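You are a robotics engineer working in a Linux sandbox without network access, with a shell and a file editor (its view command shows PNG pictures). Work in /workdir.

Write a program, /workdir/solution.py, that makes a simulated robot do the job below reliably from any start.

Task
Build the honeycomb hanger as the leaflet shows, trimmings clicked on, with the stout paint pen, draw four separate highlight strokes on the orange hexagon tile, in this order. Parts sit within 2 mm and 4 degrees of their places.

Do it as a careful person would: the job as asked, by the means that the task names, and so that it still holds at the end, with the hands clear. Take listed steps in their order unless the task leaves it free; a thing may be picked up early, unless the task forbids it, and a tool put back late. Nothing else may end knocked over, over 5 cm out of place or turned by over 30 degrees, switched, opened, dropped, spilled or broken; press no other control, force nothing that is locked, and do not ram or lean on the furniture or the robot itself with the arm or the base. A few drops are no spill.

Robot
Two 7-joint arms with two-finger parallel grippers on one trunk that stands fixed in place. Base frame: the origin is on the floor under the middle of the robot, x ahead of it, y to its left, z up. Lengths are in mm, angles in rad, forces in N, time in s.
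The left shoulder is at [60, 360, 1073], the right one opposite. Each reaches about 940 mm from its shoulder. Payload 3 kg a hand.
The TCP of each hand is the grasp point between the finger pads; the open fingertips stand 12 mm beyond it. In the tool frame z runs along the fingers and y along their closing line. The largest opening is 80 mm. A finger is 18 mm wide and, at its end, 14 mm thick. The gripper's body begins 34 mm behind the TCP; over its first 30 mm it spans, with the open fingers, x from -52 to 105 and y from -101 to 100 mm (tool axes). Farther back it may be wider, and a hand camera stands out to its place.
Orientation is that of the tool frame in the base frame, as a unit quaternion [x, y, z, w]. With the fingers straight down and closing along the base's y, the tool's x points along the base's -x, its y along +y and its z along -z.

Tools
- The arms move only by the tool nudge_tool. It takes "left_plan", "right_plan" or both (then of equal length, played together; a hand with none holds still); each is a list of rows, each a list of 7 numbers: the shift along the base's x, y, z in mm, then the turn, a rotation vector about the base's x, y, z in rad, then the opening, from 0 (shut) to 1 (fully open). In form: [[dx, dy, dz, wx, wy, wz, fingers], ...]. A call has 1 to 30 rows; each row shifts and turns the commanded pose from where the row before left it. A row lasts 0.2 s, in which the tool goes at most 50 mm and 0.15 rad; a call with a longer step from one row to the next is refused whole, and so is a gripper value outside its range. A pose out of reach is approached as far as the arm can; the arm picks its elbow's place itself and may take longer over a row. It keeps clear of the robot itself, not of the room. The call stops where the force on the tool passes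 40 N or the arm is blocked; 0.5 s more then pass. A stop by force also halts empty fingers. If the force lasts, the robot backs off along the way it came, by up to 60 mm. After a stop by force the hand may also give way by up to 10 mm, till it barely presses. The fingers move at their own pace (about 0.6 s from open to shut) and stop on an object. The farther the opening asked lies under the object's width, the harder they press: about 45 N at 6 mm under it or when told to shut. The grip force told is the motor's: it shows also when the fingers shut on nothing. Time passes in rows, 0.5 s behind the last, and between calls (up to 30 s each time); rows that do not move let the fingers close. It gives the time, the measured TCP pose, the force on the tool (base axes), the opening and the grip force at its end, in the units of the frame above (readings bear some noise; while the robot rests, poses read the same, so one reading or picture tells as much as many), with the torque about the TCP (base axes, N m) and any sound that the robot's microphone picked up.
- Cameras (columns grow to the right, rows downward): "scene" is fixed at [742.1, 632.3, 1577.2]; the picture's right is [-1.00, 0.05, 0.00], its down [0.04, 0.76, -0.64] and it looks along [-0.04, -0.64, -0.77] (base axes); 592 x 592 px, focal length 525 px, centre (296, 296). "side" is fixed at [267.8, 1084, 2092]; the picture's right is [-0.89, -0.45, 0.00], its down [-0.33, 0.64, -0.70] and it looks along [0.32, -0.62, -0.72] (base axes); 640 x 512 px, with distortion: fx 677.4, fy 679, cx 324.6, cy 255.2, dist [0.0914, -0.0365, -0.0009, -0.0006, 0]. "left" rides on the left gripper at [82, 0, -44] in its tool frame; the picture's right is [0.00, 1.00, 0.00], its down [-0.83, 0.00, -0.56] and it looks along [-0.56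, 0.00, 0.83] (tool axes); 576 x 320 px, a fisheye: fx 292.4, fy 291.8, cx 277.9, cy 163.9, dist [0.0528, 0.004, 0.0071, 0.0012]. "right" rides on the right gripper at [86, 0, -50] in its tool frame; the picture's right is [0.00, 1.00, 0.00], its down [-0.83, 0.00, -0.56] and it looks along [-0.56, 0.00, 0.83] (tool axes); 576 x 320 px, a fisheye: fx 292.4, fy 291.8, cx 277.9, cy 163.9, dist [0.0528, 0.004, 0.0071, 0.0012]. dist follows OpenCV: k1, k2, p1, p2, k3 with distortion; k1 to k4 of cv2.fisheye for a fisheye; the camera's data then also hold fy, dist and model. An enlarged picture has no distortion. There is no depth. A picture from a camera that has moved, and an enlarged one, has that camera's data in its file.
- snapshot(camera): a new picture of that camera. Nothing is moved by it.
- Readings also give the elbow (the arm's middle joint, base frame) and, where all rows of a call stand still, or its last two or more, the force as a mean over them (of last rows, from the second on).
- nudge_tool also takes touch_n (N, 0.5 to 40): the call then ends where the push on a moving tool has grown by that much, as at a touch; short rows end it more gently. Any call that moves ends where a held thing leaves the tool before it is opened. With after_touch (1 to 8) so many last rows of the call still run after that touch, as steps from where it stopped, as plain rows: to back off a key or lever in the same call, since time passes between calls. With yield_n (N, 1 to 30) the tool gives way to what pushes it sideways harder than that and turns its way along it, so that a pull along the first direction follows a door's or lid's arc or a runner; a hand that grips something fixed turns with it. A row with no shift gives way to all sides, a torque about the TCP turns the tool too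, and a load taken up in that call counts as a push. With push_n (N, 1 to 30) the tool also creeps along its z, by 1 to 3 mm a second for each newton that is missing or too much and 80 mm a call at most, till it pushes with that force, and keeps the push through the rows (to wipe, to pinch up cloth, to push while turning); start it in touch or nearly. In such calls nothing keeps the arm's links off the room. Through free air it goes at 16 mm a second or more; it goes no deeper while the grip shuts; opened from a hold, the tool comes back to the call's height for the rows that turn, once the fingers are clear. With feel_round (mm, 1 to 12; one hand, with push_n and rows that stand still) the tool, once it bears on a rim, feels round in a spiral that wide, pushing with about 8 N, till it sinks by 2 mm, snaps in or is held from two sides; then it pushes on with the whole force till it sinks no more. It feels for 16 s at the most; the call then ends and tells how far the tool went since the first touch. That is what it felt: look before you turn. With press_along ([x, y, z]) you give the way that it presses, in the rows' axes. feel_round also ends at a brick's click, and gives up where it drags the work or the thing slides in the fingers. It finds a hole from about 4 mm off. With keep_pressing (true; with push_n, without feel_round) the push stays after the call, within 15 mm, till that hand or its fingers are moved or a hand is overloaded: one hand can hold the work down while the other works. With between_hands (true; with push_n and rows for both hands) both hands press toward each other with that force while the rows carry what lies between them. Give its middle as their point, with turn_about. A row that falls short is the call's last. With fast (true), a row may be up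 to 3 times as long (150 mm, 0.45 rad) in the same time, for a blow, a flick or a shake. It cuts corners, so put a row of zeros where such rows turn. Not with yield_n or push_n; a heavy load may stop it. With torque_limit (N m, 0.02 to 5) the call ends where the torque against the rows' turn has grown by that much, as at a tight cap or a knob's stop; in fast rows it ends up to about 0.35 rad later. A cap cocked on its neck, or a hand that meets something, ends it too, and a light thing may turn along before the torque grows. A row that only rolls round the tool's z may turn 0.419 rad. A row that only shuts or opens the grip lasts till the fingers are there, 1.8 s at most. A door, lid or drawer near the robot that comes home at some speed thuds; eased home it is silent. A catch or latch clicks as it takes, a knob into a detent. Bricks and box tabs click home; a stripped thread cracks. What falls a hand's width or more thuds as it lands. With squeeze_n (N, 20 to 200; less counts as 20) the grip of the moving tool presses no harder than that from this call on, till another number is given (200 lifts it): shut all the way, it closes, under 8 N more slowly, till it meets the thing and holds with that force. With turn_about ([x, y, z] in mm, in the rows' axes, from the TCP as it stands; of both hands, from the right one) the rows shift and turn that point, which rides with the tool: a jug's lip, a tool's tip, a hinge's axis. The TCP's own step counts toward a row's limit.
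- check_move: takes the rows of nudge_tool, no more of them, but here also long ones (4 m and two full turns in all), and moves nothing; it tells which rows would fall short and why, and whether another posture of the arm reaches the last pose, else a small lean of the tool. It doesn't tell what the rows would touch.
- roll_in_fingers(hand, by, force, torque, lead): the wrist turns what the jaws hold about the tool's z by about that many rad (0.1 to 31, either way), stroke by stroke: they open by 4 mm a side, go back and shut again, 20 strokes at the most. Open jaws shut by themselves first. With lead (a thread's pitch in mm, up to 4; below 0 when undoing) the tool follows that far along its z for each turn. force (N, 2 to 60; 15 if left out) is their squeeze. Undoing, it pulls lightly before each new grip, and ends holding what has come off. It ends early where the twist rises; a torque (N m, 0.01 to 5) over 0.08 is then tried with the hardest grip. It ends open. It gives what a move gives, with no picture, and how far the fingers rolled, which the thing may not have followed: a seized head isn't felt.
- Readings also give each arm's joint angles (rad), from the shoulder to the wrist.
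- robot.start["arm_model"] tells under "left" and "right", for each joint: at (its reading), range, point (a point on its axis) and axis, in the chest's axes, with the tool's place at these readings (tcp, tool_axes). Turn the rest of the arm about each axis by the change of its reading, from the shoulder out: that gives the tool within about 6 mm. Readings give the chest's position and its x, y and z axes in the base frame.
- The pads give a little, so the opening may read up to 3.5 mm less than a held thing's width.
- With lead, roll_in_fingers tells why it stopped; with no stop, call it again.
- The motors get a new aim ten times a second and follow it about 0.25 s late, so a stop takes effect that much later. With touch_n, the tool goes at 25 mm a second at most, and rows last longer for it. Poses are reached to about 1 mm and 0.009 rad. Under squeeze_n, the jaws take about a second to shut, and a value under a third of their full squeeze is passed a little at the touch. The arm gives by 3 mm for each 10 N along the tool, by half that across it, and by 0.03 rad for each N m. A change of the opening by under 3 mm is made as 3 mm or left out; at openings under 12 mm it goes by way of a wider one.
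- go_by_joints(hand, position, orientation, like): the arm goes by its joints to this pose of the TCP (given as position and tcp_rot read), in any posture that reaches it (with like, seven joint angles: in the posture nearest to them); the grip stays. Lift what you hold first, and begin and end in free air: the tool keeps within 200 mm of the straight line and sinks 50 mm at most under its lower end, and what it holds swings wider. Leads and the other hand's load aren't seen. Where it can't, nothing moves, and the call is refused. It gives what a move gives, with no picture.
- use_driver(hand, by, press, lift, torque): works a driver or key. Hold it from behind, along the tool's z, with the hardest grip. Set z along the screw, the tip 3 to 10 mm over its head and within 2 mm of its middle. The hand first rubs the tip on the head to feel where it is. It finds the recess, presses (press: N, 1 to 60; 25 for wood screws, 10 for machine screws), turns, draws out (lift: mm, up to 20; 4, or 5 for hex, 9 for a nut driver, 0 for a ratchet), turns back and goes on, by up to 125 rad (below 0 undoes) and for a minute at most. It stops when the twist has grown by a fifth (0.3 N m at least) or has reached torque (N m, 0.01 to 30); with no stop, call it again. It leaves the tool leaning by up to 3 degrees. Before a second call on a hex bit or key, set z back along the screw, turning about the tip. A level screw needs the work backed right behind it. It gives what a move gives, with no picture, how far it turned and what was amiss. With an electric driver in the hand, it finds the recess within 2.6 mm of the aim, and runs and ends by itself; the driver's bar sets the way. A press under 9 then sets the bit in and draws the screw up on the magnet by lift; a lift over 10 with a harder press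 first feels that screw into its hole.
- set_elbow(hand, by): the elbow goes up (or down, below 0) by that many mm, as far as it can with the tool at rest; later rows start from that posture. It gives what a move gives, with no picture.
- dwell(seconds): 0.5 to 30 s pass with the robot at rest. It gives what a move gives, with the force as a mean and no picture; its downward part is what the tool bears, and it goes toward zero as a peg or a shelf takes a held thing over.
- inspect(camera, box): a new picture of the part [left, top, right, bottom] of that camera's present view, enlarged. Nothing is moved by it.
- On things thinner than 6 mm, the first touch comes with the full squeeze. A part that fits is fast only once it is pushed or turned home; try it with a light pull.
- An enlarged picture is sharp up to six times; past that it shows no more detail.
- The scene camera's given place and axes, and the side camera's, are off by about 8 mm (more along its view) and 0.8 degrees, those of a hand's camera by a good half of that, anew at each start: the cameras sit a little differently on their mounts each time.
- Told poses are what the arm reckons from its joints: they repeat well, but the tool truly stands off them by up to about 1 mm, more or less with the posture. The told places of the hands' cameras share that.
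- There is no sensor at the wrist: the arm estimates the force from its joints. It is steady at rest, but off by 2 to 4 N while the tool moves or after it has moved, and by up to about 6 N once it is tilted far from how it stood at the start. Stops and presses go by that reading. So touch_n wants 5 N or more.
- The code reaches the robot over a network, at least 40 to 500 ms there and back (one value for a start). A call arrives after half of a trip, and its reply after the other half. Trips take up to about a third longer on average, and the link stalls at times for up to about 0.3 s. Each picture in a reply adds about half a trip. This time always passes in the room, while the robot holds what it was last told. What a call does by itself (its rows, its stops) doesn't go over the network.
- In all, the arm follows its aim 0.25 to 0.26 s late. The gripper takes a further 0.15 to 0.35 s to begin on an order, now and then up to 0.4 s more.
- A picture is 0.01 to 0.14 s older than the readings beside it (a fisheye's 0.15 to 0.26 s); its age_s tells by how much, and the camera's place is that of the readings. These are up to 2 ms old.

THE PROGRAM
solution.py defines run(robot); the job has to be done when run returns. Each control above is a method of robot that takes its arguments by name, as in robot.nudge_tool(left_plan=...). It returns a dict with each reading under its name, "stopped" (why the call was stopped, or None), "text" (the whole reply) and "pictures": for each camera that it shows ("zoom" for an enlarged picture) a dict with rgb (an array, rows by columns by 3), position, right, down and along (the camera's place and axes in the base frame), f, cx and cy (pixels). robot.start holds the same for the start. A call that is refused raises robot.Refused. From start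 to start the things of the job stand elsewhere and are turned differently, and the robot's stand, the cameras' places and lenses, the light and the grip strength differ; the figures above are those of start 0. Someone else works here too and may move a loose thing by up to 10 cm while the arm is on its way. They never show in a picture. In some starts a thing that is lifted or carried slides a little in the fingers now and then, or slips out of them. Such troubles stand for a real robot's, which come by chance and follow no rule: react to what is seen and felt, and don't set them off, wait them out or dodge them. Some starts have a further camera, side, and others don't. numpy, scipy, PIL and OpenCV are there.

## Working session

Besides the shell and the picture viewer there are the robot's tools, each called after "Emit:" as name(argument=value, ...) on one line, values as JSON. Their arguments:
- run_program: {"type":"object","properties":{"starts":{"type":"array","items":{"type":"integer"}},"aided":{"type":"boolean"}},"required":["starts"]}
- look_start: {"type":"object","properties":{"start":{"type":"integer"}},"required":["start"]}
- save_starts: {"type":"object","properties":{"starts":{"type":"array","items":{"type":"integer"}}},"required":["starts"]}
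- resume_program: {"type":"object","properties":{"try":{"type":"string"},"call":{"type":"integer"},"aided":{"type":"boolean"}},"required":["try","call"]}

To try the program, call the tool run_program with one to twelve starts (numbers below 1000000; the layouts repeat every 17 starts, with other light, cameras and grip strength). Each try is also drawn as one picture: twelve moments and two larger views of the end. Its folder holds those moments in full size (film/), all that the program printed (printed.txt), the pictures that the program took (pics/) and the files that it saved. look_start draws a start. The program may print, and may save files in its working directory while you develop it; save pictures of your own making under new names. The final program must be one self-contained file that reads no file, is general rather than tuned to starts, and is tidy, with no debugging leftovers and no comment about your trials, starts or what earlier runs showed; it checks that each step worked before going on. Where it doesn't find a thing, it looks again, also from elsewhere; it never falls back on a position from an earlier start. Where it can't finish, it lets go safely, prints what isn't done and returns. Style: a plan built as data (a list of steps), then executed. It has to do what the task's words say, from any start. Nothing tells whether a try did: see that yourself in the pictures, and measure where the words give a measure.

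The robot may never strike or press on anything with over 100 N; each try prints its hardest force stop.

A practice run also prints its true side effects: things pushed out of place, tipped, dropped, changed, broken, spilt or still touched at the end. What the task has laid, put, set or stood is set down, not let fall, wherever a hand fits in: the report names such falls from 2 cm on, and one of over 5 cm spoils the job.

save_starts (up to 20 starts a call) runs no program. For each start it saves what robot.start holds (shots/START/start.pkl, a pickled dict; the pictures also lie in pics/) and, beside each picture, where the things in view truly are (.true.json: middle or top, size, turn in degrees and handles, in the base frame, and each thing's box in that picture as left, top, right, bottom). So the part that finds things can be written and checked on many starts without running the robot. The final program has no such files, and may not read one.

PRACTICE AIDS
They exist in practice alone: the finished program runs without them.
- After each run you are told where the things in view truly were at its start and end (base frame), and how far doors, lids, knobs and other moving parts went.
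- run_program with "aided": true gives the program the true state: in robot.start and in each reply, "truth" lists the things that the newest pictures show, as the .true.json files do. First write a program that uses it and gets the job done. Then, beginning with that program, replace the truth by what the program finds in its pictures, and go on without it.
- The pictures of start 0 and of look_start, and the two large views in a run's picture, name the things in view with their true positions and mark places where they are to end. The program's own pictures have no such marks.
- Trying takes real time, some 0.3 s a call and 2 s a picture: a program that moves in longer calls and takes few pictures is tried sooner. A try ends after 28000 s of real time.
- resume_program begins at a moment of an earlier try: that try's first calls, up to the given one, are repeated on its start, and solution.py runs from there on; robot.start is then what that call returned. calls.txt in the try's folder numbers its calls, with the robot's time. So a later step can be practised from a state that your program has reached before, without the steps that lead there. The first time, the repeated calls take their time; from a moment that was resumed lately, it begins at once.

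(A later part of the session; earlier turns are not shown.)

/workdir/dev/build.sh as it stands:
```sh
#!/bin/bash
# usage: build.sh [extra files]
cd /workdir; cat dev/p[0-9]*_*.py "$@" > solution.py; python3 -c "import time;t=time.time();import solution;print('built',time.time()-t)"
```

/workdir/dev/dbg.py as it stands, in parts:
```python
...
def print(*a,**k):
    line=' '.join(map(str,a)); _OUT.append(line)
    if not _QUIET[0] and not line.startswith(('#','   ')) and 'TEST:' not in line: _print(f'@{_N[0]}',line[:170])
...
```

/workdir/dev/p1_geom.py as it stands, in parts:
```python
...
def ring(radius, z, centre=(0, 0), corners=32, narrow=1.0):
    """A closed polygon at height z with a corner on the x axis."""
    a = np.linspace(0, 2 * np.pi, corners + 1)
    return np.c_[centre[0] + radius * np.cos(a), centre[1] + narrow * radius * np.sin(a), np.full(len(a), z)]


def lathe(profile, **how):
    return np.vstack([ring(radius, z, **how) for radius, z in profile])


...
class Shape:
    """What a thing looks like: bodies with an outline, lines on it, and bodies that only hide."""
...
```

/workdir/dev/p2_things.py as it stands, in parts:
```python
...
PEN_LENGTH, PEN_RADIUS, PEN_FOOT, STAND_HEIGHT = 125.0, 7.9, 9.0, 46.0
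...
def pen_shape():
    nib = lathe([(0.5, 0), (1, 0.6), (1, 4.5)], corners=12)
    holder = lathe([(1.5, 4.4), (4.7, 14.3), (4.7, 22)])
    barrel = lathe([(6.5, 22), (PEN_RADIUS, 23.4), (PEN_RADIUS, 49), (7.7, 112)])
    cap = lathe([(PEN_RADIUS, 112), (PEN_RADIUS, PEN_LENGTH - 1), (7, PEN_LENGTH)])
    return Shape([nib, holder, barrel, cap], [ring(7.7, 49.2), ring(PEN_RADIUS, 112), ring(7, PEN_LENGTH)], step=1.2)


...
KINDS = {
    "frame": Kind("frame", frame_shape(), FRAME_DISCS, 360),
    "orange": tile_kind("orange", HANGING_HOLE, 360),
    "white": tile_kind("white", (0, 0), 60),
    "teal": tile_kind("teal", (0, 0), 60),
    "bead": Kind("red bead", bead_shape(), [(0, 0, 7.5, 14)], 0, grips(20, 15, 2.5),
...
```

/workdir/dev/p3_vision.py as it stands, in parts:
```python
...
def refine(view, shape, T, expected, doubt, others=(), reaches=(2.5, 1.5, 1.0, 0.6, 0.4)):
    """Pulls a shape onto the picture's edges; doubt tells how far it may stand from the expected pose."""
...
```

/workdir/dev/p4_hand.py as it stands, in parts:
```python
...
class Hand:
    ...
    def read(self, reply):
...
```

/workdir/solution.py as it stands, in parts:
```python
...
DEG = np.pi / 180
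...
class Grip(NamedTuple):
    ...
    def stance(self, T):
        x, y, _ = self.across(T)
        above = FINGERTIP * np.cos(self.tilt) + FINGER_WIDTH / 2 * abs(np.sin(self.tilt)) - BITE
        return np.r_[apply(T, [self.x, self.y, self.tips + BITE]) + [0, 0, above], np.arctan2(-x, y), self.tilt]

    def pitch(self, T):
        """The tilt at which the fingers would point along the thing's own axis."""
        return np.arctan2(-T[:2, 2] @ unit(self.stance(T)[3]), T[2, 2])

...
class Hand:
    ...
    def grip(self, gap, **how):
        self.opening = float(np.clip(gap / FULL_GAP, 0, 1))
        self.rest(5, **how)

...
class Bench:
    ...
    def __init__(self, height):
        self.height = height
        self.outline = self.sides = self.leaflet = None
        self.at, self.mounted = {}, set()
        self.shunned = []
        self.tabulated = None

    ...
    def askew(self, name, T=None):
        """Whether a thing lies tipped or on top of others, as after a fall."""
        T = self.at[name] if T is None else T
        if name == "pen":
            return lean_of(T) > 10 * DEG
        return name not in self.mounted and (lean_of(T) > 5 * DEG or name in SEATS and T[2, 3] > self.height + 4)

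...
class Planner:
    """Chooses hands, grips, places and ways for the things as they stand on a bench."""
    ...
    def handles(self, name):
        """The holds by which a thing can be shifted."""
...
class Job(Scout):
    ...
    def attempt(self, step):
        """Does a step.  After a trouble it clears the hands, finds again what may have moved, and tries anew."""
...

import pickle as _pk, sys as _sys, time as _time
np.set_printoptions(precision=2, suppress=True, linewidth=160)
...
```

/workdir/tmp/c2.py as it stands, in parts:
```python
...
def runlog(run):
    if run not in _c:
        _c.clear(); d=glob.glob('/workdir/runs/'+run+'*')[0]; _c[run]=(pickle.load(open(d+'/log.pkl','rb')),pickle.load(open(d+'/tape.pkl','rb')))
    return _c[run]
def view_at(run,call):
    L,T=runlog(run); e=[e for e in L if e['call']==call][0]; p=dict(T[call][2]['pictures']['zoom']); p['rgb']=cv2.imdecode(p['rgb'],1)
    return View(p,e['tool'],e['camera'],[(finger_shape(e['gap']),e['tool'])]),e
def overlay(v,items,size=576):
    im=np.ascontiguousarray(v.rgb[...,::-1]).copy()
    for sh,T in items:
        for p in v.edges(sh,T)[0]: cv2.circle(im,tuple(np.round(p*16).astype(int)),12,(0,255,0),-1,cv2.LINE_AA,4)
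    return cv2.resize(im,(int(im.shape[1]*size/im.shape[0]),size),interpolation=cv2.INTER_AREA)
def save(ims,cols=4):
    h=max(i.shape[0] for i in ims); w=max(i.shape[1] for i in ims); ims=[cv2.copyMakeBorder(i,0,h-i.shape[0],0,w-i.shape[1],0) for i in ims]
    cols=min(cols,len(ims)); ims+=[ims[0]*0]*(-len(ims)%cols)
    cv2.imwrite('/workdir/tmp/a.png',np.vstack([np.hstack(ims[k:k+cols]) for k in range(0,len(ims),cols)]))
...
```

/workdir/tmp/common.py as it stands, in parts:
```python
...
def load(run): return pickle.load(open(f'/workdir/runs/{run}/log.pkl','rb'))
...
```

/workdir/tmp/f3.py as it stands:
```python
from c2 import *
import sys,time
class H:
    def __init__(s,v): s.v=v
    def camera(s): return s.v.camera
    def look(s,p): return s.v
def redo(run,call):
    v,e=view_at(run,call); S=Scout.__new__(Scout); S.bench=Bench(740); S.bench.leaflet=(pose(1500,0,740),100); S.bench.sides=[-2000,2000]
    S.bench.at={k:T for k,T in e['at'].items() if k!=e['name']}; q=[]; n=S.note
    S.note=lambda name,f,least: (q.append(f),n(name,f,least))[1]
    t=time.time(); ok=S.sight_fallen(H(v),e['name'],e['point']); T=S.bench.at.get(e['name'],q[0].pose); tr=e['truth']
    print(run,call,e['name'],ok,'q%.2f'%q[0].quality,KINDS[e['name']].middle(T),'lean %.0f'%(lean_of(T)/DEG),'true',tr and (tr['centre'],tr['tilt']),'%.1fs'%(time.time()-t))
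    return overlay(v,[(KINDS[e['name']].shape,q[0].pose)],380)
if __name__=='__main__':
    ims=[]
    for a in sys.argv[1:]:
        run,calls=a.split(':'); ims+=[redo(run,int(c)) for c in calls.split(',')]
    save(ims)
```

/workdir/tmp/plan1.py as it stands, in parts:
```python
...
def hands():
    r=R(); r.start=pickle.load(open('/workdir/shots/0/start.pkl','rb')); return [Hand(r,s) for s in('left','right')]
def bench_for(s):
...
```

View /workdir/tmp/a.png

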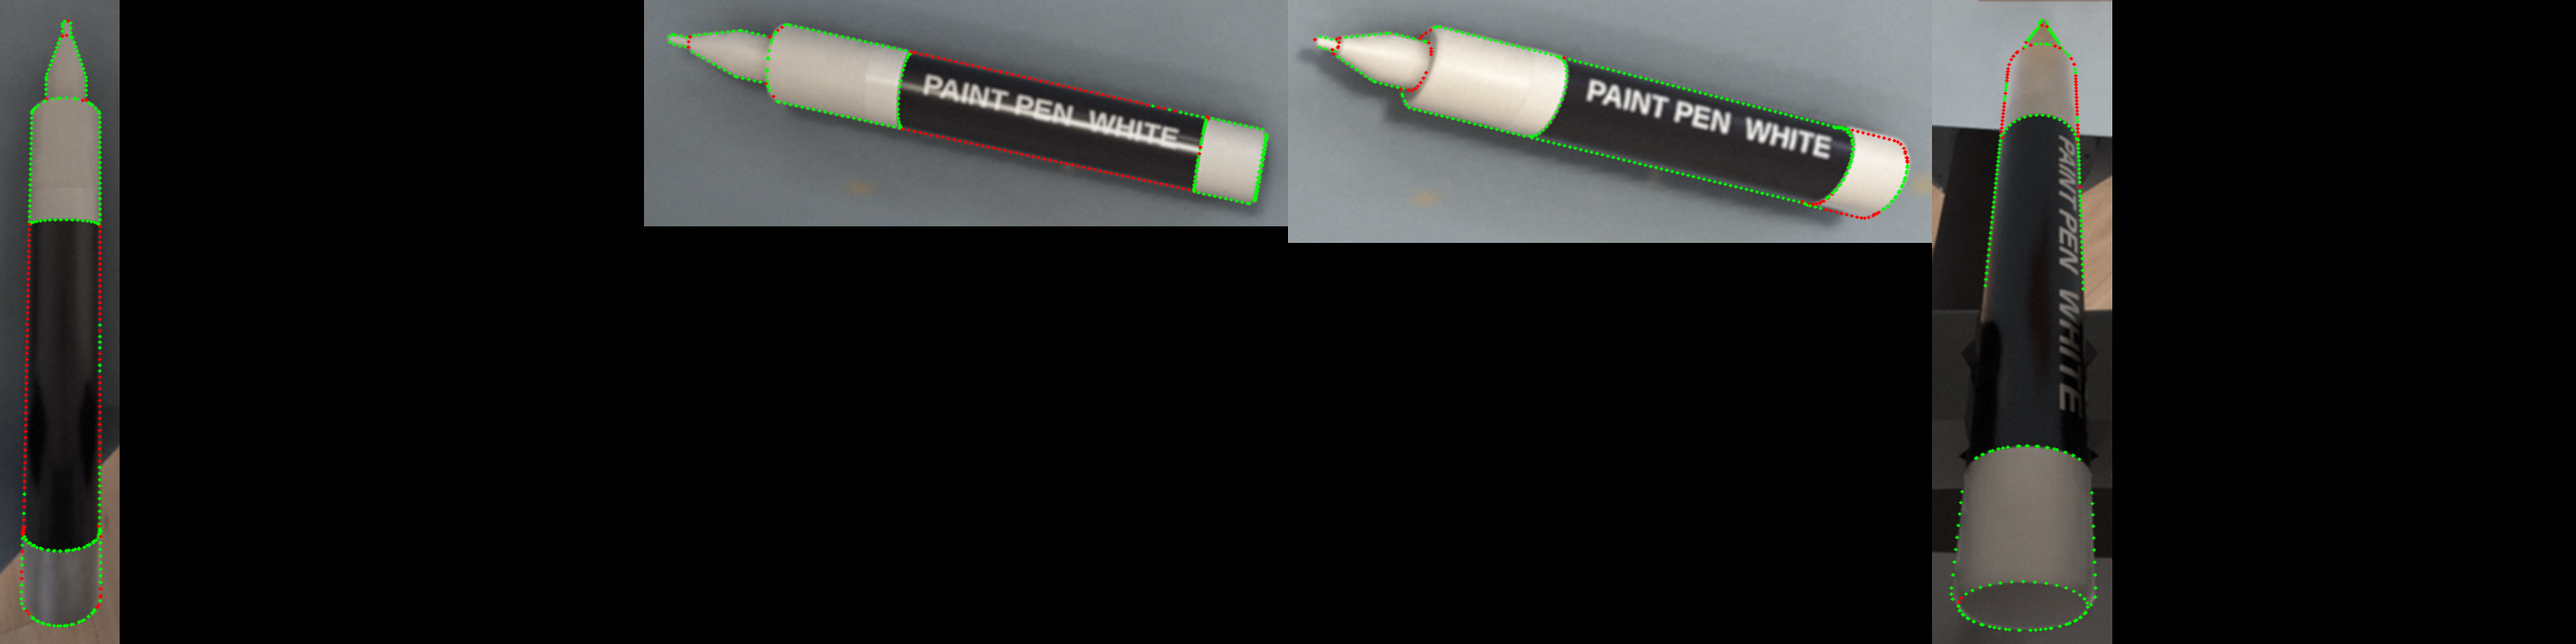

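```bash
cd /workdir/tmp && python3 - <<'EOF'
from c2 import *
def pen(r,w=7.9):
    nib = lathe([(0.5, 0), (1, 0.6), (1, 4.5)], corners=12)
    holder = lathe([(1.5, 4.4), (4.7, 14.3), (4.7, 22.5)])
    neck = lathe([(6.5, 22), (w, 23.4), (w, 49.2)])
    label = lathe([(r, 49), (r, 112.2)])
    cap = lathe([(w, 112), (w, PEN_LENGTH - 1), (7, PEN_LENGTH)])
    return Shape([nib, holder, neck, label, cap], [ring(7.7, 49.2), ring(w, 112), ring(7, PEN_LENGTH)], step=1.2)
L,_=runlog('027')
cases=[(c,None) for c in (20,373,376,378,386,388,391,393,405,407,410,412,414,434,454,478)]+[(400,405),(401,405)]
for r,w in ((7.3,7.9),(7.45,7.9),(7.6,7.9),(7.45,8.05),(7.6,8.05)):
    sh=pen(r,w); q=[]
    for c,o in cases:
        v,e=view_at('027',c); T=view_at('027',o or c)[1]['pose']
        q.append(refine(v,sh,T,T,np.array([4,4,4,.04,.04,.001]),[(KINDS['stand'].shape,e['at']['stand'])]).quality)
    print(r,w,np.array(q),np.mean(q).round(3))
EOF
```

```text
7.3 7.9 [0.73 0.7  0.84 0.86 0.88 0.87 0.88 0.91 0.89 0.89 0.91 0.93 0.7  0.75 0.78 0.83 0.92 0.91] 0.842
7.45 7.9 [0.94 0.89 0.88 0.89 0.89 0.9  0.86 0.92 0.91 0.91 0.91 0.95 0.78 0.75 0.78 0.91 0.9  0.9 ] 0.88
7.6 7.9 [0.95 0.92 0.93 0.91 0.74 0.91 0.85 0.92 0.77 0.92 0.84 0.94 0.77 0.68 0.71 0.91 0.9  0.9 ] 0.858
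7.45 8.05 [0.92 0.82 0.83 0.86 0.85 0.88 0.83 0.9  0.89 0.9  0.88 0.93 0.73 0.75 0.79 0.85 0.9  0.9 ] 0.857
7.6 8.05 [0.92 0.89 0.9  0.9  0.69 0.9  0.82 0.89 0.76 0.9  0.84 0.93 0.75 0.67 0.69 0.87 0.82 0.84] 0.832
```

```bash
cd /workdir && python3 - <<'EOF'
def sub(path, old, new):
    s=open(path).read(); assert s.count(old)==1,(path,old,s.count(old)); open(path,'w').write(s.replace(old,new))
sub('dev/p2_things.py','''(4.7, 22)])
    barrel = lathe([(6.5, 22), (PEN_RADIUS, 23.4), (PEN_RADIUS, 49), (7.7, 112)])
''','''(4.7, 22.5)])
    neck = lathe([(6.5, 22), (PEN_RADIUS, 23.4), (PEN_RADIUS, 49.2)])
    label = lathe([(7.5, 49), (7.5, 112.2)])
''')
sub('dev/p2_things.py','[nib, holder, barrel, cap]','[nib, holder, neck, label, cap]')
EOF
cd tmp; python3 f3.py 027:386,400,401,402,405; cd ..; echo "1 orange white teal bead sunflower bee bow pen penback" > dev/drops.txt; dev/build.sh dev/dbg.py
```

```text
027 386 pen True q0.88 [ 582.34 -104.69  748.43] lean 89 true ([583.0, -105.0, 748.0], 90) 5.4s
027 400 pen True q0.90 [ 649.16 -240.04  748.35] lean 89 true ([650.0, -240.0, 748.0], 90) 5.2s
027 401 pen True q0.90 [ 649.24 -239.96  748.36] lean 89 true ([650.0, -240.0, 748.0], 90) 5.2s
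027 402 pen True q0.90 [ 649.21 -240.01  748.35] lean 89 true ([650.0, -240.0, 748.0], 90) 5.2s
027 405 pen True q0.86 [ 648.61 -241.07  749.42] lean 88 true ([650.0, -240.0, 748.0], 90) 5.3s
built 0.4723935127258301
```

Emit:
run_program(starts=[17,26,33,22], aided=true)

```text
start 17: the program ran to its end; ended at 372 s after 229 calls; force stops 1, the hardest at 40 N; side effects: none; picture: runs/028_start17/film.png
truly, at the start (base frame, mm): honeycomb frame middle [775.0, 27.0, 753.0], turned -138.0 degrees; teal hexagon tile middle [808.0, -454.0, 747.0], turned 72.0 degrees; orange hexagon tile middle [672.0, 268.0, 747.0], turned -52.0 degrees; white hexagon tile middle [856.0, 298.0, 747.0], turned -22.0 degrees; red bead middle [839.0, 191.0, 747.0], turned 76.0 degrees; small sunflower middle [808.0, -161.0, 747.0], turned -70.0 degrees; gingham bow middle [929.0, -320.0, 748.0], turned 37.0 degrees; resin bee middle [736.0, 346.0, 747.0], turned 31.0 degrees; stout paint pen middle [820.0, -326.0, 811.0], turned -100.0 degrees; pen stand middle [819.0, -327.0, 763.0], turned -100.0 degrees
truly, at the end (base frame, mm): honeycomb frame middle [696.0, -28.0, 753.0], turned -125.0 degrees; teal hexagon tile middle [715.0, 31.0, 753.0], turned 55.0 degrees; orange hexagon tile middle [653.0, 2.0, 753.0], turned -125.0 degrees; white hexagon tile middle [647.0, -66.0, 753.0], turned -5.0 degrees; red bead middle [671.0, -11.0, 767.0], turned 69.0 degrees; small sunflower middle [705.0, -111.0, 747.0], turned 158.0 degrees; gingham bow middle [929.0, -320.0, 748.0], turned 37.0 degrees; resin bee middle [736.0, 346.0, 747.0], turned 31.0 degrees; stout paint pen middle [820.0, -326.0, 811.0], turned -100.0 degrees
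@46 the orange tile fell
@91 the white tile fell
@124 the teal tile fell
@177 the red bead fell
@218 the sunflower fell
@227 click the sunflower on: the sunflower could not be taken
@228 click the sunflower on: the sunflower could not be taken
@228 click the sunflower on: the sunflower could not be taken
@228 click the sunflower on: the sunflower could not be taken
@228 click the sunflower on: the sunflower could not be taken
@228 click the sunflower on: the sunflower could not be taken
@229 not done: click the sunflower on; click the bee on; click the bow on; draw stroke 1; draw stroke 2; draw stroke 3; draw stroke 4; put the pen back; put the pen stand back

start 26: the program ran to its end; ended at 827 s after 383 calls; force stops 0; side effects: none; picture: runs/028_start26/film.png
truly, at the start (base frame, mm): honeycomb frame middle [734.0, 28.0, 753.0], turned -59.0 degrees; teal hexagon tile middle [851.0, -398.0, 747.0], turned -86.0 degrees; orange hexagon tile middle [608.0, 239.0, 747.0], turned -172.0 degrees; white hexagon tile middle [758.0, 362.0, 747.0], turned 123.0 degrees; red bead middle [740.0, 205.0, 747.0], turned 23.0 degrees; small sunflower middle [617.0, -218.0, 747.0], turned 85.0 degrees; gingham bow middle [922.0, -239.0, 748.0], turned 45.0 degrees; resin bee middle [641.0, 337.0, 747.0], turned -179.0 degrees; stout paint pen middle [748.0, -247.0, 811.0], turned -97.0 degrees
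truly, at the end (base frame, mm): honeycomb frame middle [685.0, -11.0, 753.0], turned -60.0 degrees; teal hexagon tile middle [638.0, 31.0, 753.0], turned 1.0 degrees; orange hexagon tile middle [639.0, -37.0, 753.0], turned -59.0 degrees; white hexagon tile middle [698.0, -71.0, 753.0], turned 120.0 degrees; red bead middle [658.0, -26.0, 767.0], turned 23.0 degrees; small sunflower middle [698.0, -71.0, 768.0], turned 85.0 degrees; gingham bow middle [696.0, -3.0, 768.0], turned -61.0 degrees; resin bee middle [639.0, 31.0, 768.0], turned -60.0 degrees; stout paint pen middle [559.0, -89.0, 748.0], turned -114.0 degrees; pen stand middle [628.0, -148.0, 763.0], turned -82.0 degrees
@55 the orange tile fell
@88 the white tile fell
@146 the teal tile fell
@186 the red bead fell
@223 the sunflower fell
@258 the bee fell
@322 the bow fell
@378 the pen fell
@382 draw stroke 1: the fallen pen could not be picked up
@382 draw stroke 1: the fallen pen could not be picked up
@382 draw stroke 1: the fallen pen could not be picked up
@382 draw stroke 1: the fallen pen could not be picked up
@382 draw stroke 1: the fallen pen could not be picked up
@382 draw stroke 1: the fallen pen could not be picked up
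@383 not done: draw stroke 1; draw stroke 2; draw stroke 3; draw stroke 4; put the pen back; put the pen stand back

start 33: the program ran to its end; ended at 400 s after 230 calls; force stops 1, the hardest at 40 N; side effects: none; picture: runs/028_start33/film.png
truly, at the start (base frame, mm): honeycomb frame middle [771.0, 68.0, 753.0], turned 2.0 degrees; teal hexagon tile middle [784.0, -407.0, 747.0], turned 106.0 degrees; orange hexagon tile middle [820.0, 255.0, 747.0], turned -13.0 degrees; white hexagon tile middle [649.0, 258.0, 747.0], turned -110.0 degrees; red bead middle [743.0, 229.0, 747.0], turned -46.0 degrees; small sunflower middle [738.0, -102.0, 747.0], turned 85.0 degrees; gingham bow middle [896.0, -175.0, 748.0], turned 124.0 degrees; resin bee middle [687.0, -95.0, 747.0], turned 79.0 degrees; stout paint pen middle [707.0, -205.0, 811.0], turned -82.0 degrees; pen stand middle [707.0, -206.0, 763.0], turned -82.0 degrees
truly, at the end (base frame, mm): honeycomb frame middle [664.0, 38.0, 753.0], turned 1.0 degrees; teal hexagon tile middle [605.0, 18.0, 753.0], turned 122.0 degrees; orange hexagon tile middle [665.0, -14.0, 753.0], turned 2.0 degrees; white hexagon tile middle [723.0, 21.0, 753.0], turned -119.0 degrees; red bead middle [665.0, 8.0, 767.0], turned -43.0 degrees; small sunflower middle [771.0, -127.0, 747.0], turned 89.0 degrees; gingham bow middle [896.0, -175.0, 748.0], turned 124.0 degrees; resin bee middle [687.0, -95.0, 747.0], turned 79.0 degrees; stout paint pen middle [707.0, -205.0, 811.0], turned -82.0 degrees; pen stand middle [707.0, -206.0, 763.0], turned -82.0 degrees
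@46 the orange tile fell
@87 the white tile fell
@127 the teal tile fell
@161 the red bead fell
@202 the sunflower fell
@228 click the sunflower on: the fingers did not close on the sunflower
@229 click the sunflower on: the sunflower could not be taken
@229 click the sunflower on: the sunflower could not be taken
@229 click the sunflower on: the sunflower could not be taken
@229 click the sunflower on: the sunflower could not be taken
@229 click the sunflower on: the sunflower could not be taken
@230 not done: click the sunflower on; click the bee on; click the bow on; draw stroke 1; draw stroke 2; draw stroke 3; draw stroke 4; put the pen back; put the pen stand back

start 22: the program ran to its end; ended at 1060 s after 357 calls; force stops 0; side effects: none; picture: runs/028_start22/film.png
truly, at the start (base frame, mm): honeycomb frame middle [821.0, -96.0, 753.0], turned -94.0 degrees; teal hexagon tile middle [703.0, -341.0, 747.0], turned -89.0 degrees; orange hexagon tile middle [774.0, 300.0, 747.0], turned 7.0 degrees; white hexagon tile middle [789.0, 80.0, 747.0], turned -27.0 degrees; red bead middle [858.0, 156.0, 747.0], turned -45.0 degrees; small sunflower middle [642.0, -170.0, 747.0], turned -40.0 degrees; gingham bow middle [650.0, -82.0, 748.0], turned 139.0 degrees; resin bee middle [631.0, 45.0, 747.0], turned -144.0 degrees; stout paint pen middle [866.0, -355.0, 811.0], turned -128.0 degrees; pen stand middle [865.0, -355.0, 763.0], turned -128.0 degrees
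truly, at the end (base frame, mm): honeycomb frame middle [714.0, -24.0, 753.0], turned -106.0 degrees; teal hexagon tile middle [712.0, 38.0, 753.0], turned -106.0 degrees; orange hexagon tile middle [663.0, -10.0, 753.0], turned -106.0 degrees; white hexagon tile middle [679.0, -76.0, 753.0], turned 14.0 degrees; red bead middle [684.0, -15.0, 767.0], turned -52.0 degrees; small sunflower middle [679.0, -75.0, 768.0], turned -35.0 degrees; gingham bow middle [693.0, -216.0, 748.0], turned 139.0 degrees; resin bee middle [636.0, 81.0, 749.0], turned -133.0 degrees; stout paint pen middle [866.0, -355.0, 811.0], turned -128.0 degrees
@57 the orange tile fell
@97 the white tile fell
@151 the teal tile fell
@203 the red bead fell
@237 the sunflower fell
@290 the bee fell
@356 click the bee on: the bee could not be taken
@356 click the bee on: the bee could not be taken
@356 click the bee on: the bee could not be taken
@356 click the bee on: the bee could not be taken
@356 click the bee on: the bee could not be taken
@356 click the bee on: the bee could not be taken
@357 not done: click the bee on; click the bow on; draw stroke 1; draw stroke 2; draw stroke 3; draw stroke 4; put the pen back; put the pen stand back
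```

```bash
cd /workdir && for s in 17 33; do echo == $s; sed -n '/^the sunflower fell/,$p' runs/028_start$s/debug.txt | grep -v "could not be taken\|park<" | cut -c1-235 | head -30; done; echo == 26; sed -n '/^the pen fell/,$p' runs/028_start26/debug.txt | cut -c1-230 | head -6; echo == 22;  sed -n '/^the bee fell/,$p' runs/028_start22/debug.txt | grep "FALLEN\|MOVE\|grip<take" | cut -c1-220
```

```text
== 17
the sunflower fell
#219 t345 clear_hands<attempt<run r 8r  -> [645.8 -66.6 914.4] [72.4  0.1] gap 0.0 34 F [-1.  -1.5 -1. ]  stops so far: 1, the hardest at 40 N
#220 t348 travel<overlook<search r 12r  -> [ 620.4 -149.7 1089.4] [ 0.3 -0.3] gap 79.7 0 F [-0.8  0.2 -1. ]  stops so far: 1, the hardest at 40 N
#222 L81 FALLEN pick_out_fallen<search<attempt r sunflower at [ 715. -108.  740.] mid [ 708.8 -109.2  747.5] yaw12 lean177 true ([705.0, -111.0, 747.0], 158.0, 180, [740.0, 755.0]) 3.9s
   MOVE sunflower right heading104 Grip(heading=4.71238898038469, width=37, tips=-3.0, x=0.0, y=0.0, tilt=0.3490658503988659, rough=True) lift32 -> [ 710.   -125.    739.71]
#223 t358 travel<take<shift r 20r  -> [ 708.1 -109.4  827.5] [103.8  20.1] gap 49.7 0 F [ 0.2 -0.5 -0.8]  stops so far: 1, the hardest at 40 N
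#224 L82 sight<take<shift r sunflower q0.76 n267 [ 704.8 -110.9  758.2] yaw-165.1 lean179.5 d5.1 err(fwd,left,up) [ 0.09  0.17 18.19] 0.9 0.3s
#225 t359 take<shift<_logged_shift r 1r  -> [ 704.6 -107.6  792.4] [103.8  20. ] gap 49.7 0 F [-2.1  0.9 -0.4]  stops so far: 1, the hardest at 40 N
#226 t361 take<shift<_logged_shift r 9r {'touch_n': 10} -> [ 704.2 -107.4  762.2] [103.8  20. ] gap 49.7 0 F [-1.7 -0.3  0.1]  stops so far: 1, the hardest at 40 N
#227 L83 sight<take<shift r sunflower q0.87 n262 [ 704.9 -111.1  758.6] yaw-134.3 lean179.7 d5.3 err(fwd,left,up) [-0.07  0.08 18.58] -4.3 0.2s
#228 t365 clear_hands<attempt<run r 11r  -> [ 704.4 -107.8  914.4] [103.8  20. ] gap 49.7 0 F [-0.8 -0.5 -1.2]  stops so far: 1, the hardest at 40 N
not done: click the sunflower on; click the bee on; click the bow on; draw stroke 1; draw stroke 2; draw stroke 3; draw stroke 4; put the pen back; put the pen stand back
== 33
the sunflower fell
#203 t343 clear_hands<attempt<run r 8r  -> [721.    5.5 915.8] [52. -0.] gap 0.0 29 F [-0.7 -0.1  0.3]  stops so far: 1, the hardest at 40 N
#205 t350 travel<overlook<search l 10r  -> [ 619.   149.3 1089.6] [0.  0.1] gap 80.1 0 F [-0.4  2.3  1.7]  stops so far: 1, the hardest at 40 N
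#207 L77 FALLEN pick_out_fallen<search<attempt l sunflower at [729. -53. 741.] mid [727.5 -52.9 745.1] yaw-13 lean0 true ([728.0, -51.0, 747.0], 95.0, 0, [740.0, 755.0]) 0.2s
#209 t358 travel<take<fetch r 20r  -> [727.4 -53.2 819.3] [112.8   0.2] gap 28.1 0 F [-2.1  0.8  1.5]  stops so far: 1, the hardest at 40 N
#210 L78 sight<take<fetch r sunflower q0.97 n260 [728.5 -51.1 739.5] yaw-13.1 lean0.2 d2.8 err(fwd,left,up) [-0.29 -0.44 -0.53] -0.1 0.3s
#211 t360 take<fetch<place r 1r  -> [728.4 -49.5 784.2] [112.7  -0.3] gap 28.1 0 F [-1.1  1.4  1. ]  stops so far: 1, the hardest at 40 N
#212 t362 take<fetch<place r 9r {'touch_n': 10} -> [728.2 -49.3 754.2] [112.8  -0.3] gap 28.1 0 F [-0.6  1.   1.6]  stops so far: 1, the hardest at 40 N
#213 L79 sight<take<fetch r sunflower q0.22 n162 [721.4 -49.7 743.2] yaw-7.9 lean4.0 d8.7 err(fwd,left,up) [90.47 15.71  3.22] 11.1 0.2s
#214 L80 FALLEN find_again<take<fetch r sunflower at [728. -50. 745.] mid [731.4 -38.1 754.8] yaw-168 lean34 true ([771.0, -127.0, 747.0], 89.0, 0, [740.0, 755.0]) 4.2s
   MOVE sunflower right heading115 Grip(heading=5.026548245743669, width=15, tips=4.8, x=0.0, y=0.0, tilt=-0.3839724354387525, rough=False) lift32 -> [735.   -75.   740.86]
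#215 t370 travel<take<shift r 5r  -> [728.  -49.7 915.5] [112.8  -0.3] gap 28.1 0 F [0.4 0.4 0. ]  stops so far: 1, the hardest at 40 N
#216 t372 travel<take<shift r 8r  -> [731.2 -36.2 831. ] [115.2 -22. ] gap 28.1 0 F [-0.3  0.7  2.9]  stops so far: 1, the hardest at 40 N
#217 L81 sight<take<shift r sunflower q0.21 n236 [717.8 -38.6 755.6] yaw-158.4 lean32.0 d15.7 err(fwd,left,up) [102.61  10.44  15.59] 4.6 0.4s
#218 L82 FALLEN find_again<take<shift r sunflower at [731. -38. 755.] mid [727.4 -19.2 759.3] yaw-176 lean67 true ([771.0, -127.0, 747.0], 89.0, 0, [740.0, 755.0]) 3.0s
   MOVE sunflower right heading85 Grip(heading=4.39822971502571, width=15, tips=4.8, x=0.0, y=0.0, tilt=-0.20943951023931956, rough=False) lift32 -> [735.   -75.   740.86]
#219 t377 travel<take<shift r 3r  -> [730.6 -36.4 915.7] [115.2 -22. ] gap 28.1 0 F [0.2 0.1 0.9]  stops so far: 1, the hardest at 40 N
#220 t380 travel<take<shift r 10r  -> [727.8 -17.6 833.8] [ 85.4 -12.1] gap 28.1 0 F [-0.3 -0.9  1. ]  stops so far: 1, the hardest at 40 N
#221 L83 sight<take<shift r sunflower q0.88 n257 [725.1 -22.8 748.5] yaw-168.7 lean66.6 d8.9 err(fwd,left,up) [100.12  54.16   8.46] -5.7 0.3s
#222 t382 take<shift<_logged_shift r 1r  -> [724.2 -17.9 798.7] [ 88.2 -12.3] gap 28.1 0 F [-0.6 -0.1  0.6]  stops so far: 1, the hardest at 40 N
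#223 t384 take<shift<_logged_shift r 9r {'touch_n': 10} -> [724.7 -17.1 773.3] [ 88.2 -12.3] gap 28.1 0 F [0.2 0.  1.7] TOUCH stops so far: 1, the hardest at 40 N
#224 t386 picture<sight<take r 3r  -> [724.9 -16.9 773.4] [ 88.2 -12.3] gap 28.1 0 F [0.3 0.3 1.1]  stops so far: 1, the hardest at 40 N
#225 L84 sight<take<shift r sunflower q0.48 n203 [723.3 -27.4 763.1] yaw-155.1 lean67.4 d6.6 err(fwd,left,up) [98.03 50.76 23.1 ] 7.9 0.2s
#226 t388 grip<take<shift r 5r  -> [724.9 -16.9 773.4] [ 88.2 -12.3] gap 0.0 29 F [0.3 0.3 1. ]  stops so far: 1, the hardest at 40 N
#227 t390 grip<let_go<take r 5r  -> [724.9 -16.9 773.4] [ 88.2 -12.3] gap 28.1 0 F [0.3 0.3 1. ]  stops so far: 1, the hardest at 40 N
#228 t392 let_go<take<shift r 6r  -> [725.2 -17.1 838.2] [ 88.2 -12.3] gap 28.1 0 F [-0.1  0.6  0.5]  stops so far: 1, the hardest at 40 N
click the sunflower on: the fingers did not close on the sunflower
#229 t394 clear_hands<attempt<run r 6r  -> [724.8 -17.  915.2] [ 88.2 -12.3] gap 28.1 0 F [-0.6 -0.2  1.4]  stops so far: 1, the hardest at 40 N
not done: click the sunflower on; click the bee on; click the bow on; draw stroke 1; draw stroke 2; draw stroke 3; draw stroke 4; put the pen back; put the pen stand back
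== 26
the pen fell
#379 t789 clear_hands<attempt<run r 2r  -> [631.3 -58.8 914.8] [36.8 -0.3] gap 0.0 29 F [ 1.6 -1.3  0.8]  
#380 t792 travel<overlook<search r 8r  -> [ 619.2 -150.4 1090.5] [-0.   0.3] gap 79.8 0 F [ 1.3 -0.2  0.5]  
#382 L133 FALLEN pick_out_fallen<search<attempt r pen at [ 581. -100.  740.] mid [559.8 -89.4 747.9] yaw66 lean90 true ([559.0, -89.0, 748.0], -114.0, 90, [738.0, 757.0]) 3.1s
draw stroke 1: the fallen pen could not be picked up
draw stroke 1: the fallen pen could not be picked up
== 22
#294 L105 FALLEN pick_out_fallen<search<attempt l bee at [704. -71. 741.] False true ([636.0, 81.0, 749.0], -133.0, 90, [737.0, 760.0]) 20.2s
#295 L106 FALLEN pick_out_fallen<search<attempt l bee at [646. -36. 741.] False true ([636.0, 81.0, 749.0], -133.0, 90, [737.0, 760.0]) 15.6s
#296 L107 FALLEN pick_out_fallen<search<attempt l bee at [677. -56. 741.] False true ([636.0, 81.0, 749.0], -133.0, 90, [737.0, 760.0]) 15.0s
#300 L109 FALLEN pick_out_fallen<search<attempt r bee at [710. -74. 741.] False true ([636.0, 81.0, 749.0], -133.0, 90, [737.0, 760.0]) 13.6s
#301 L110 FALLEN pick_out_fallen<search<attempt r bee at [667.  27. 741.] False true ([636.0, 81.0, 749.0], -133.0, 90, [737.0, 760.0]) 13.5s
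#302 L111 FALLEN pick_out_fallen<search<attempt r bee at [691. -98. 741.] False true ([636.0, 81.0, 749.0], -133.0, 90, [737.0, 760.0]) 12.2s
#309 L114 FALLEN pick_out_fallen<search<attempt r bee at [709. -63. 741.] False true ([636.0, 81.0, 749.0], -133.0, 90, [737.0, 760.0]) 15.0s
#310 L115 FALLEN pick_out_fallen<search<attempt r bee at [ 910. -340.  741.] False true ([636.0, 81.0, 749.0], -133.0, 90, [737.0, 760.0]) 0.0s
#314 L117 FALLEN pick_out_fallen<search<attempt l bee at [681. -56. 741.] False true ([636.0, 81.0, 749.0], -133.0, 90, [737.0, 760.0]) 11.8s
#315 L118 FALLEN pick_out_fallen<search<attempt l bee at [706. -77. 741.] False true ([636.0, 81.0, 749.0], -133.0, 90, [737.0, 760.0]) 14.5s
#316 L119 FALLEN pick_out_fallen<search<attempt l bee at [663.  19. 741.] False true ([636.0, 81.0, 749.0], -133.0, 90, [737.0, 760.0]) 15.6s
#319 L121 FALLEN pick_out_fallen<search<attempt l bee at [702. -71. 741.] False true ([636.0, 81.0, 749.0], -133.0, 90, [737.0, 760.0]) 16.1s
#320 L122 FALLEN pick_out_fallen<search<attempt l bee at [ 703. -104.  741.] False true ([636.0, 81.0, 749.0], -133.0, 90, [737.0, 760.0]) 15.7s
#321 L123 FALLEN pick_out_fallen<search<attempt l bee at [644. -35. 741.] False true ([636.0, 81.0, 749.0], -133.0, 90, [737.0, 760.0]) 14.5s
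#325 L125 FALLEN pick_out_fallen<search<attempt r bee at [678. -55. 741.] False true ([636.0, 81.0, 749.0], -133.0, 90, [737.0, 760.0]) 14.9s
#326 L126 FALLEN pick_out_fallen<search<attempt r bee at [706. -75. 741.] False true ([636.0, 81.0, 749.0], -133.0, 90, [737.0, 760.0]) 13.9s
#327 L127 FALLEN pick_out_fallen<search<attempt r bee at [664.  20. 741.] mid [670.3  35.6 786.1] yaw-115 lean148 true ([636.0, 81.0, 749.0], -133.0, 90, [737.0, 760.0]) 15.7s
   MOVE bee left heading64 Grip(heading=3.141592653589793, width=32, tips=2.5, x=0.0, y=0.0, tilt=-0.767944870877505, rough=True) lift32 -> [635.   75.  740.7]
#331 L129 FALLEN find_again<take<shift l bee at [670.  36. 786.] False true ([636.0, 81.0, 749.0], -133.0, 90, [737.0, 760.0]) 17.0s
#335 L131 FALLEN pick_out_fallen<search<find_again l bee at [695. -64. 741.] False true ([636.0, 81.0, 749.0], -133.0, 90, [737.0, 760.0]) 18.3s
#336 L132 FALLEN pick_out_fallen<search<find_again l bee at [713. -86. 741.] False true ([636.0, 81.0, 749.0], -133.0, 90, [737.0, 760.0]) 16.3s
#337 L133 FALLEN pick_out_fallen<search<find_again l bee at [648. -37. 741.] False true ([636.0, 81.0, 749.0], -133.0, 90, [737.0, 760.0]) 16.2s
#341 L135 FALLEN pick_out_fallen<search<find_again r bee at [711. -73. 741.] False true ([636.0, 81.0, 749.0], -133.0, 90, [737.0, 760.0]) 15.5s
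#342 L136 FALLEN pick_out_fallen<search<find_again r bee at [668.  28. 741.] False true ([636.0, 81.0, 749.0], -133.0, 90, [737.0, 760.0]) 15.8s
#343 L137 FALLEN pick_out_fallen<search<find_again r bee at [692. -97. 741.] False true ([636.0, 81.0, 749.0], -133.0, 90, [737.0, 760.0]) 14.2s
#350 L140 FALLEN pick_out_fallen<search<find_again r bee at [709. -66. 741.] False true ([636.0, 81.0, 749.0], -133.0, 90, [737.0, 760.0]) 14.7s
#351 L141 FALLEN pick_out_fallen<search<find_again r bee at [ 911. -340.  741.] False true ([636.0, 81.0, 749.0], -133.0, 90, [737.0, 760.0]) 0.0s
#352 L142 FALLEN pick_out_fallen<search<find_again r bee at [794. -13. 741.] False true ([636.0, 81.0, 749.0], -133.0, 90, [737.0, 760.0]) 15.0s
#356 L144 FALLEN pick_out_fallen<search<find_again l bee at [681. -57. 741.] mid [669.6 -60.9 749.7] yaw-140 lean157 true ([636.0, 81.0, 749.0], -133.0, 90, [737.0, 760.0]) 13.0s
```

```bash
cd /workdir && grep -h "press_home" runs/028_*/debug.txt | grep "lower<" | sed 's/.*touch_n/touch_n/' | cut -c1-200; cat > tmp/replay.py <<'EOF'
"""replay(run, call): runs that try's own solution on its tape up to a call; gives the bench as plain data."""
import pickle,sys,glob,cv2,numpy as np,os
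class Stop(BaseException): pass
def replay(run,call):
    d=glob.glob('/workdir/runs/'+run+'*')[0]; f=f'/workdir/tmp/state_{run}_{call}.pkl'
    if os.path.exists(f): return pickle.load(open(f,'rb'))
    src=open(d+'/solution.py').read().split('import pickle as _pk')[0]; G={'print':lambda *a:None}; exec(compile(src,'sol','exec'),G)
    tape=pickle.load(open(d+'/tape.pkl','rb')); un=lambda rep:{**rep,'pictures':{c:{**p,'rgb':cv2.imdecode(p['rgb'],1)} for c,p in rep['pictures'].items()}}
    class R:
        start=un(tape[0][2]); Refused=KeyError; n=0
        def __getattr__(s,name):
            def fn(**k):
                if s.n>=call: raise Stop
                s.n+=1; assert tape[s.n][0]==name; return un(tape[s.n][2])
            return fn
    job=G['Job'](R())
    try: all(job.attempt(s) for s in G['PLAN']); job.attempt(G['LEAVE'])
    except Stop: pass
    st={k:v for k,v in vars(job.bench).items() if k!='tabulated'}; pickle.dump(st,open(f,'wb')); return st
def bench_of(run,call,G):
    b=G['Bench'](740); vars(b).update(replay(run,call)); return b
def hands_of(G):
    class R: start=pickle.load(open('/workdir/shots/0/start.pkl','rb'))
    return [G['Hand'](R,s) for s in('left','right')]
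EOF
cd tmp; cat > d1.py <<'EOF'
from c2 import *
from replay import *
H=hands_of(globals())
for run,call,name in (('028_start17',227,'sunflower'),('028_start26',382,'pen')):
    b=bench_of(run,call,globals()); P=Planner(H,b); print(b.at[name], b.askew(name), {k:T[:2,3].round() for k,T in b.at.items()})
    hs=P.handles(name); print(len(hs))
    for h in hs[:14]: print('  ',h.hand.side,int(h.cost),np.round(h.stance[:3]),np.round(h.stance[3:]/DEG),h.grip.tips,round(h.grip.pitch(b.at[name])/DEG),h.blockers)
    print([ (h.hand.side,h.grip.tips,round(h.grip.tilt/DEG),round(h.stance[3]/DEG)) for h in hs if not h.blockers][:20])
EOF
python3 d1.py
```

```text
touch_n': 32} -> [674.  -12.  785.9] [-85.5   0.3] gap 0.0 34 F [0.9 1.6 4.5] TOUCH heard: snap stops so far: 1, the hardest at 40 N
touch_n': 32} -> [679.8 -75.3 787.7] [54.8  0.3] gap 0.0 30 F [ 0.  -1.5  1.4] TOUCH heard: snap
touch_n': 32} -> [639.4  29.8 787.4] [-58.6  -0.1] gap 0.0 28 F [1.9 1.2 5.6] TOUCH heard: snap
touch_n': 32} -> [707.2   2.7 788.4] [120.7   0. ] gap 0.0 29 F [ 0.8 -1.   3.4] TOUCH heard: snap
touch_n': 32} -> [664.9   6.7 787. ] [-78.   -0.2] gap 0.0 29 F [ 1.1 -0.8  4.9] TOUCH heard: snap stops so far: 1, the hardest at 40 N
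[[ -0.97  -0.24  -0.   702.  ]
 [ -0.24   0.97   0.01 -98.71]
 [  0.     0.01  -1.   754.74]
 [  0.     0.     0.     1.  ]] True {'frame': array([680., -17.]), 'bee': array([736., 346.]), 'bow': array([ 925., -309.]), 'stand': array([ 823., -325.]), 'pen': array([ 821., -324.]), 'orange': array([653.,   3.]), 'white': array([646., -65.]), 'teal': array([715.,  31.]), 'bead': array([671., -10.]), 'sunflower': array([702., -99.])}
190
   right 398 [702. -99. 762.] [104. -22.] -3.0 -180 {'frame'}
   right 405 [702. -99. 762.] [122. -22.] -3.0 -180 {'frame'}
   right 406 [702. -99. 763.] [104. -30.] -3.0 -180 {'frame'}
   right 413 [702. -99. 762.] [ 86. -22.] -3.0 -180 {'white', 'frame'}
   right 414 [702. -99. 763.] [140. -30.] -3.0 -180 {'frame'}
   right 416 [702. -99. 763.] [122. -30.] -3.0 -180 {'frame'}
   right 418 [702. -99. 761.] [104. -12.] -3.0 -180 {'frame'}
   right 420 [702. -99. 763.] [104. -37.] -3.0 -180 {'white', 'orange', 'frame'}
   left 420 [702. -99. 763.] [-166.  -37.] -3.0 -180 {'white', 'frame'}
   right 422 [702. -99. 762.] [140. -22.] -3.0 -180 {'frame'}
   right 422 [702. -99. 761.] [122. -12.] -3.0 -180 {'frame'}
   left 424 [702. -99. 763.] [-166.  -30.] -3.0 -180 {'frame'}
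   right 424 [702. -99. 763.] [158. -30.] -3.0 -180 {'frame'}
   right 424 [702. -99. 763.] [ 86. -30.] -3.0 -180 {'frame'}
[]
[[  0.4   -0.     0.92 502.52]
 [  0.92  -0.    -0.4  -64.28]
 [  0.     1.    -0.   747.87]
 [  0.     0.     0.     1.  ]] True {'stand': array([ 629., -147.]), 'frame': array([668., -19.]), 'orange': array([639., -37.]), 'white': array([698., -70.]), 'teal': array([638.,  31.]), 'bead': array([658., -25.]), 'sunflower': array([698., -70.]), 'bee': array([638.,  31.]), 'bow': array([706.,   3.]), 'pen': array([503., -64.])}
79
   left 150 [536. -79. 755.] [-24.   0.] 32 -90 set()
   right 155 [536. -79. 755.] [-24.   0.] 32 -90 set()
   left 155 [536. -79. 756.] [-24. -12.] 32 -90 set()
   left 157 [536. -79. 757.] [-24. -22.] 32 -90 {'stand'}
   right 159 [536. -79. 758.] [-24. -30.] 32 -90 {'stand'}
   right 160 [536. -79. 756.] [-24. -12.] 32 -90 set()
   right 162 [536. -79. 757.] [-24. -22.] 32 -90 {'stand'}
   left 179 [536. -79. 758.] [-24. -30.] 32 -90 {'stand'}
   right 186 [536. -79. 758.] [-24. -37.] 32 -90 {'stand'}
   left 192 [550. -85. 755.] [-24.   0.] 47 -90 {'stand'}
   right 196 [536. -79. 758.] [-24. -44.] 32 -90 {'stand', 'orange', 'bead'}
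   right 197 [550. -85. 755.] [-24.   0.] 47 -90 {'stand'}
   left 200 [550. -85. 756.] [-24. -12.] 47 -90 {'stand'}
   left 204 [550. -85. 757.] [-24. -22.] 47 -90 {'stand'}
[('left', 32, 0, -24), ('right', 32, 0, -24), ('left', 32, -12, -24), ('right', 32, -12, -24)]
```

```bash
cd /workdir && for s in 17 33; do grep -m1 -B7 -A6 "stops so far" runs/028_start$s/debug.txt | cut -c1-250; echo; done; cd tmp; python3 - <<'EOF'
from c2 import *
ims=[]
for run,c in (('028_start17',224),('028_start17',227),('028_start33',221)):
    v,e=view_at(run,c); ims.append(overlay(v,[(KINDS['sunflower'].shape,e['pose'])],450))
save(ims)
EOF
```

```text
#58 t88 carry<place<mount l 13r  -> [652.   -0.2 794.3] [-5.  -0.1] gap 54.4 45 F [0.9 0.9 0.7]  
#59 L27 measure_load<line_up<thread l orange q0.95 n273 [651.2  -0.2 778.4] yaw-125.1 lean0.2 d0.2 err(fwd,left,up) [ 0.21 -0.15 -0.59] -0.1 0.1s
#60 L28 sight<sight_frame<line_up l frame q0.96 n280 [680.2 -19.5 739.9] yaw-125.3 lean0.1 d0.2 err(fwd,left,up) [ 0.05 -0.6  -0.09] -0.3 0.1s
#61 t90 approach<_approach<thread l 3r  -> [653.4   0.7 790.1] [-5.3  0.2] gap 54.4 45 F [1.2 0.6 0.7]  
#62 t91 approach<_approach<thread l 3r  -> [653.6  -0.5 786.7] [-5.3  0.2] gap 54.4 45 F [0.9 0.4 1.5]  
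#63 t92 approach<_approach<thread l 3r  -> [653.2   0.6 784.1] [-5.3 -0.3] gap 54.4 44 F [1.3 0.2 1.8]  
   approach miss [ 0.01  0.56 -0.2 ] [-0.04 -0.31] held [ 0.78 -0.   15.89]
#64 t97 lower<thread<place l 26r {'touch_n': 8} -> [653.    0.7 762.9] [-5.3 -0.2] gap 54.4 44 F [0.2 2.  0.9] the force on the tool passed its limit at 40 N (the readings stops so far: 1, the hardest at 40 N
#65 t99 grip<let_go<place l 5r  -> [653.    0.7 762.9] [-5.3 -0.2] gap 68.4 0 F [0.5 1.9 1. ]  stops so far: 1, the hardest at 40 N
#66 t100 let_go<place<mount l 6r  -> [653.7   0.5 827.6] [-5.3 -0.2] gap 68.4 0 F [0.9 0.4 0.3]  stops so far: 1, the hardest at 40 N
#67 L29 sight<sight_frame<seated l frame q0.94 n549 [680.  -17.8 739.7] yaw-125.4 lean0.3 d1.7 err(fwd,left,up) [ 0.59 -0.14 -0.28] 0.6 0.1s
#68 L30 seated<mount<attempt l orange q0.99 n282 [652.1   1.8 746.1] yaw-125.2 lean0.2 d0.4 err(fwd,left,up) [ 0.13 -0.16  0.08] -0.2 0.1s
   MOVE white left heading-22 Grip(heading=5.235987755982989, width=55.3, tips=2.5, x=0.0, y=0.0, tilt=0.20943951023931956, rough=False) lift0 -> [810.   300.   739.72]
#69 t102 travel<take<shift l 3r  -> [652.8   0.5 914.7] [-5.3 -0.2] gap 68.4 0 F [0.4 1.6 0.6]  stops so far: 1, the hardest at 40 N

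#67 L29 measure_load<line_up<thread l orange q0.95 n275 [666.7 -14.  777.8] yaw1.6 lean0.3 d0.0 err(fwd,left,up) [ 0.14 -0.31  0.78] -0.4 0.1s
#68 L30 sight<sight_frame<line_up l frame q0.95 n377 [666.3  20.  740.9] yaw1.4 lean0.3 d0.2 err(fwd,left,up) [-0.29 -0.14  0.87] 0.4 0.1s
#69 t111 approach<_approach<thread l 2r  -> [667.7 -15.3 789.9] [-119.1    0.7] gap 54.6 37 F [-2.6  0.   2. ]  
#70 t113 approach<_approach<thread l 4r  -> [666.8 -15.  786.9] [-118.6    1. ] gap 54.6 38 F [0.  1.4 1.7]  
#71 t114 approach<_approach<thread l 4r  -> [666.2 -14.9 784.2] [-119.1    0.7] gap 54.6 37 F [-0.1  0.2  3.9]  
   approach miss [-0.57 -0.04  0.41] [-0.32 -0.05] held [ 1.17 -0.08 14.4 ]
#72 t120 lower<thread<place l 27r {'touch_n': 8} -> [666.5 -15.5 764.2] [-118.7    0.5] gap 54.6 38 F [-0.5  0.   2. ] TOUCH 
#73 t121 grip<let_go<place l 5r  -> [666.3 -15.3 763.9] [-118.7    0.4] gap 60.4 0 F [-0.8  0.1  0.7] the force on the tool passed its limit at 40 N (the readings stops so far: 1, the hardest at 40 N
#74 t122 let_go<place<mount l 6r  -> [666.6 -15.1 829.7] [-118.7    0.4] gap 68.2 0 F [0.5 1.  1.2]  stops so far: 1, the hardest at 40 N
#75 L31 sight<sight_frame<seated l frame q0.94 n388 [666.5  20.3 741. ] yaw1.1 lean0.3 d0.4 err(fwd,left,up) [-1.09  0.78  1.04] 0.1 0.1s
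#76 L32 seated<mount<attempt l orange q0.98 n278 [666.8 -14.  747.4] yaw1.1 lean1.5 d0.6 err(fwd,left,up) [ 0.09 -0.12  1.4 ] -0.9 0.2s
#77 t125 travel<take<fetch l 3r  -> [666.4 -15.1 915.3] [-118.5    0.4] gap 68.2 0 F [1.3 0.5 1.2]  stops so far: 1, the hardest at 40 N
#78 t128 travel<take<fetch l 12r  -> [648.3 258.8 820.4] [-110.4   -0.1] gap 68.2 0 F [0.9 0.9 1.7]  stops so far: 1, the hardest at 40 N
#79 L33 sight<take<fetch l white q0.99 n351 [649.1 259.  740.7] yaw9.4 lean0.2 d1.3 err(fwd,left,up) [-1.01 -0.25  0.73] -0.6 0.1s
```

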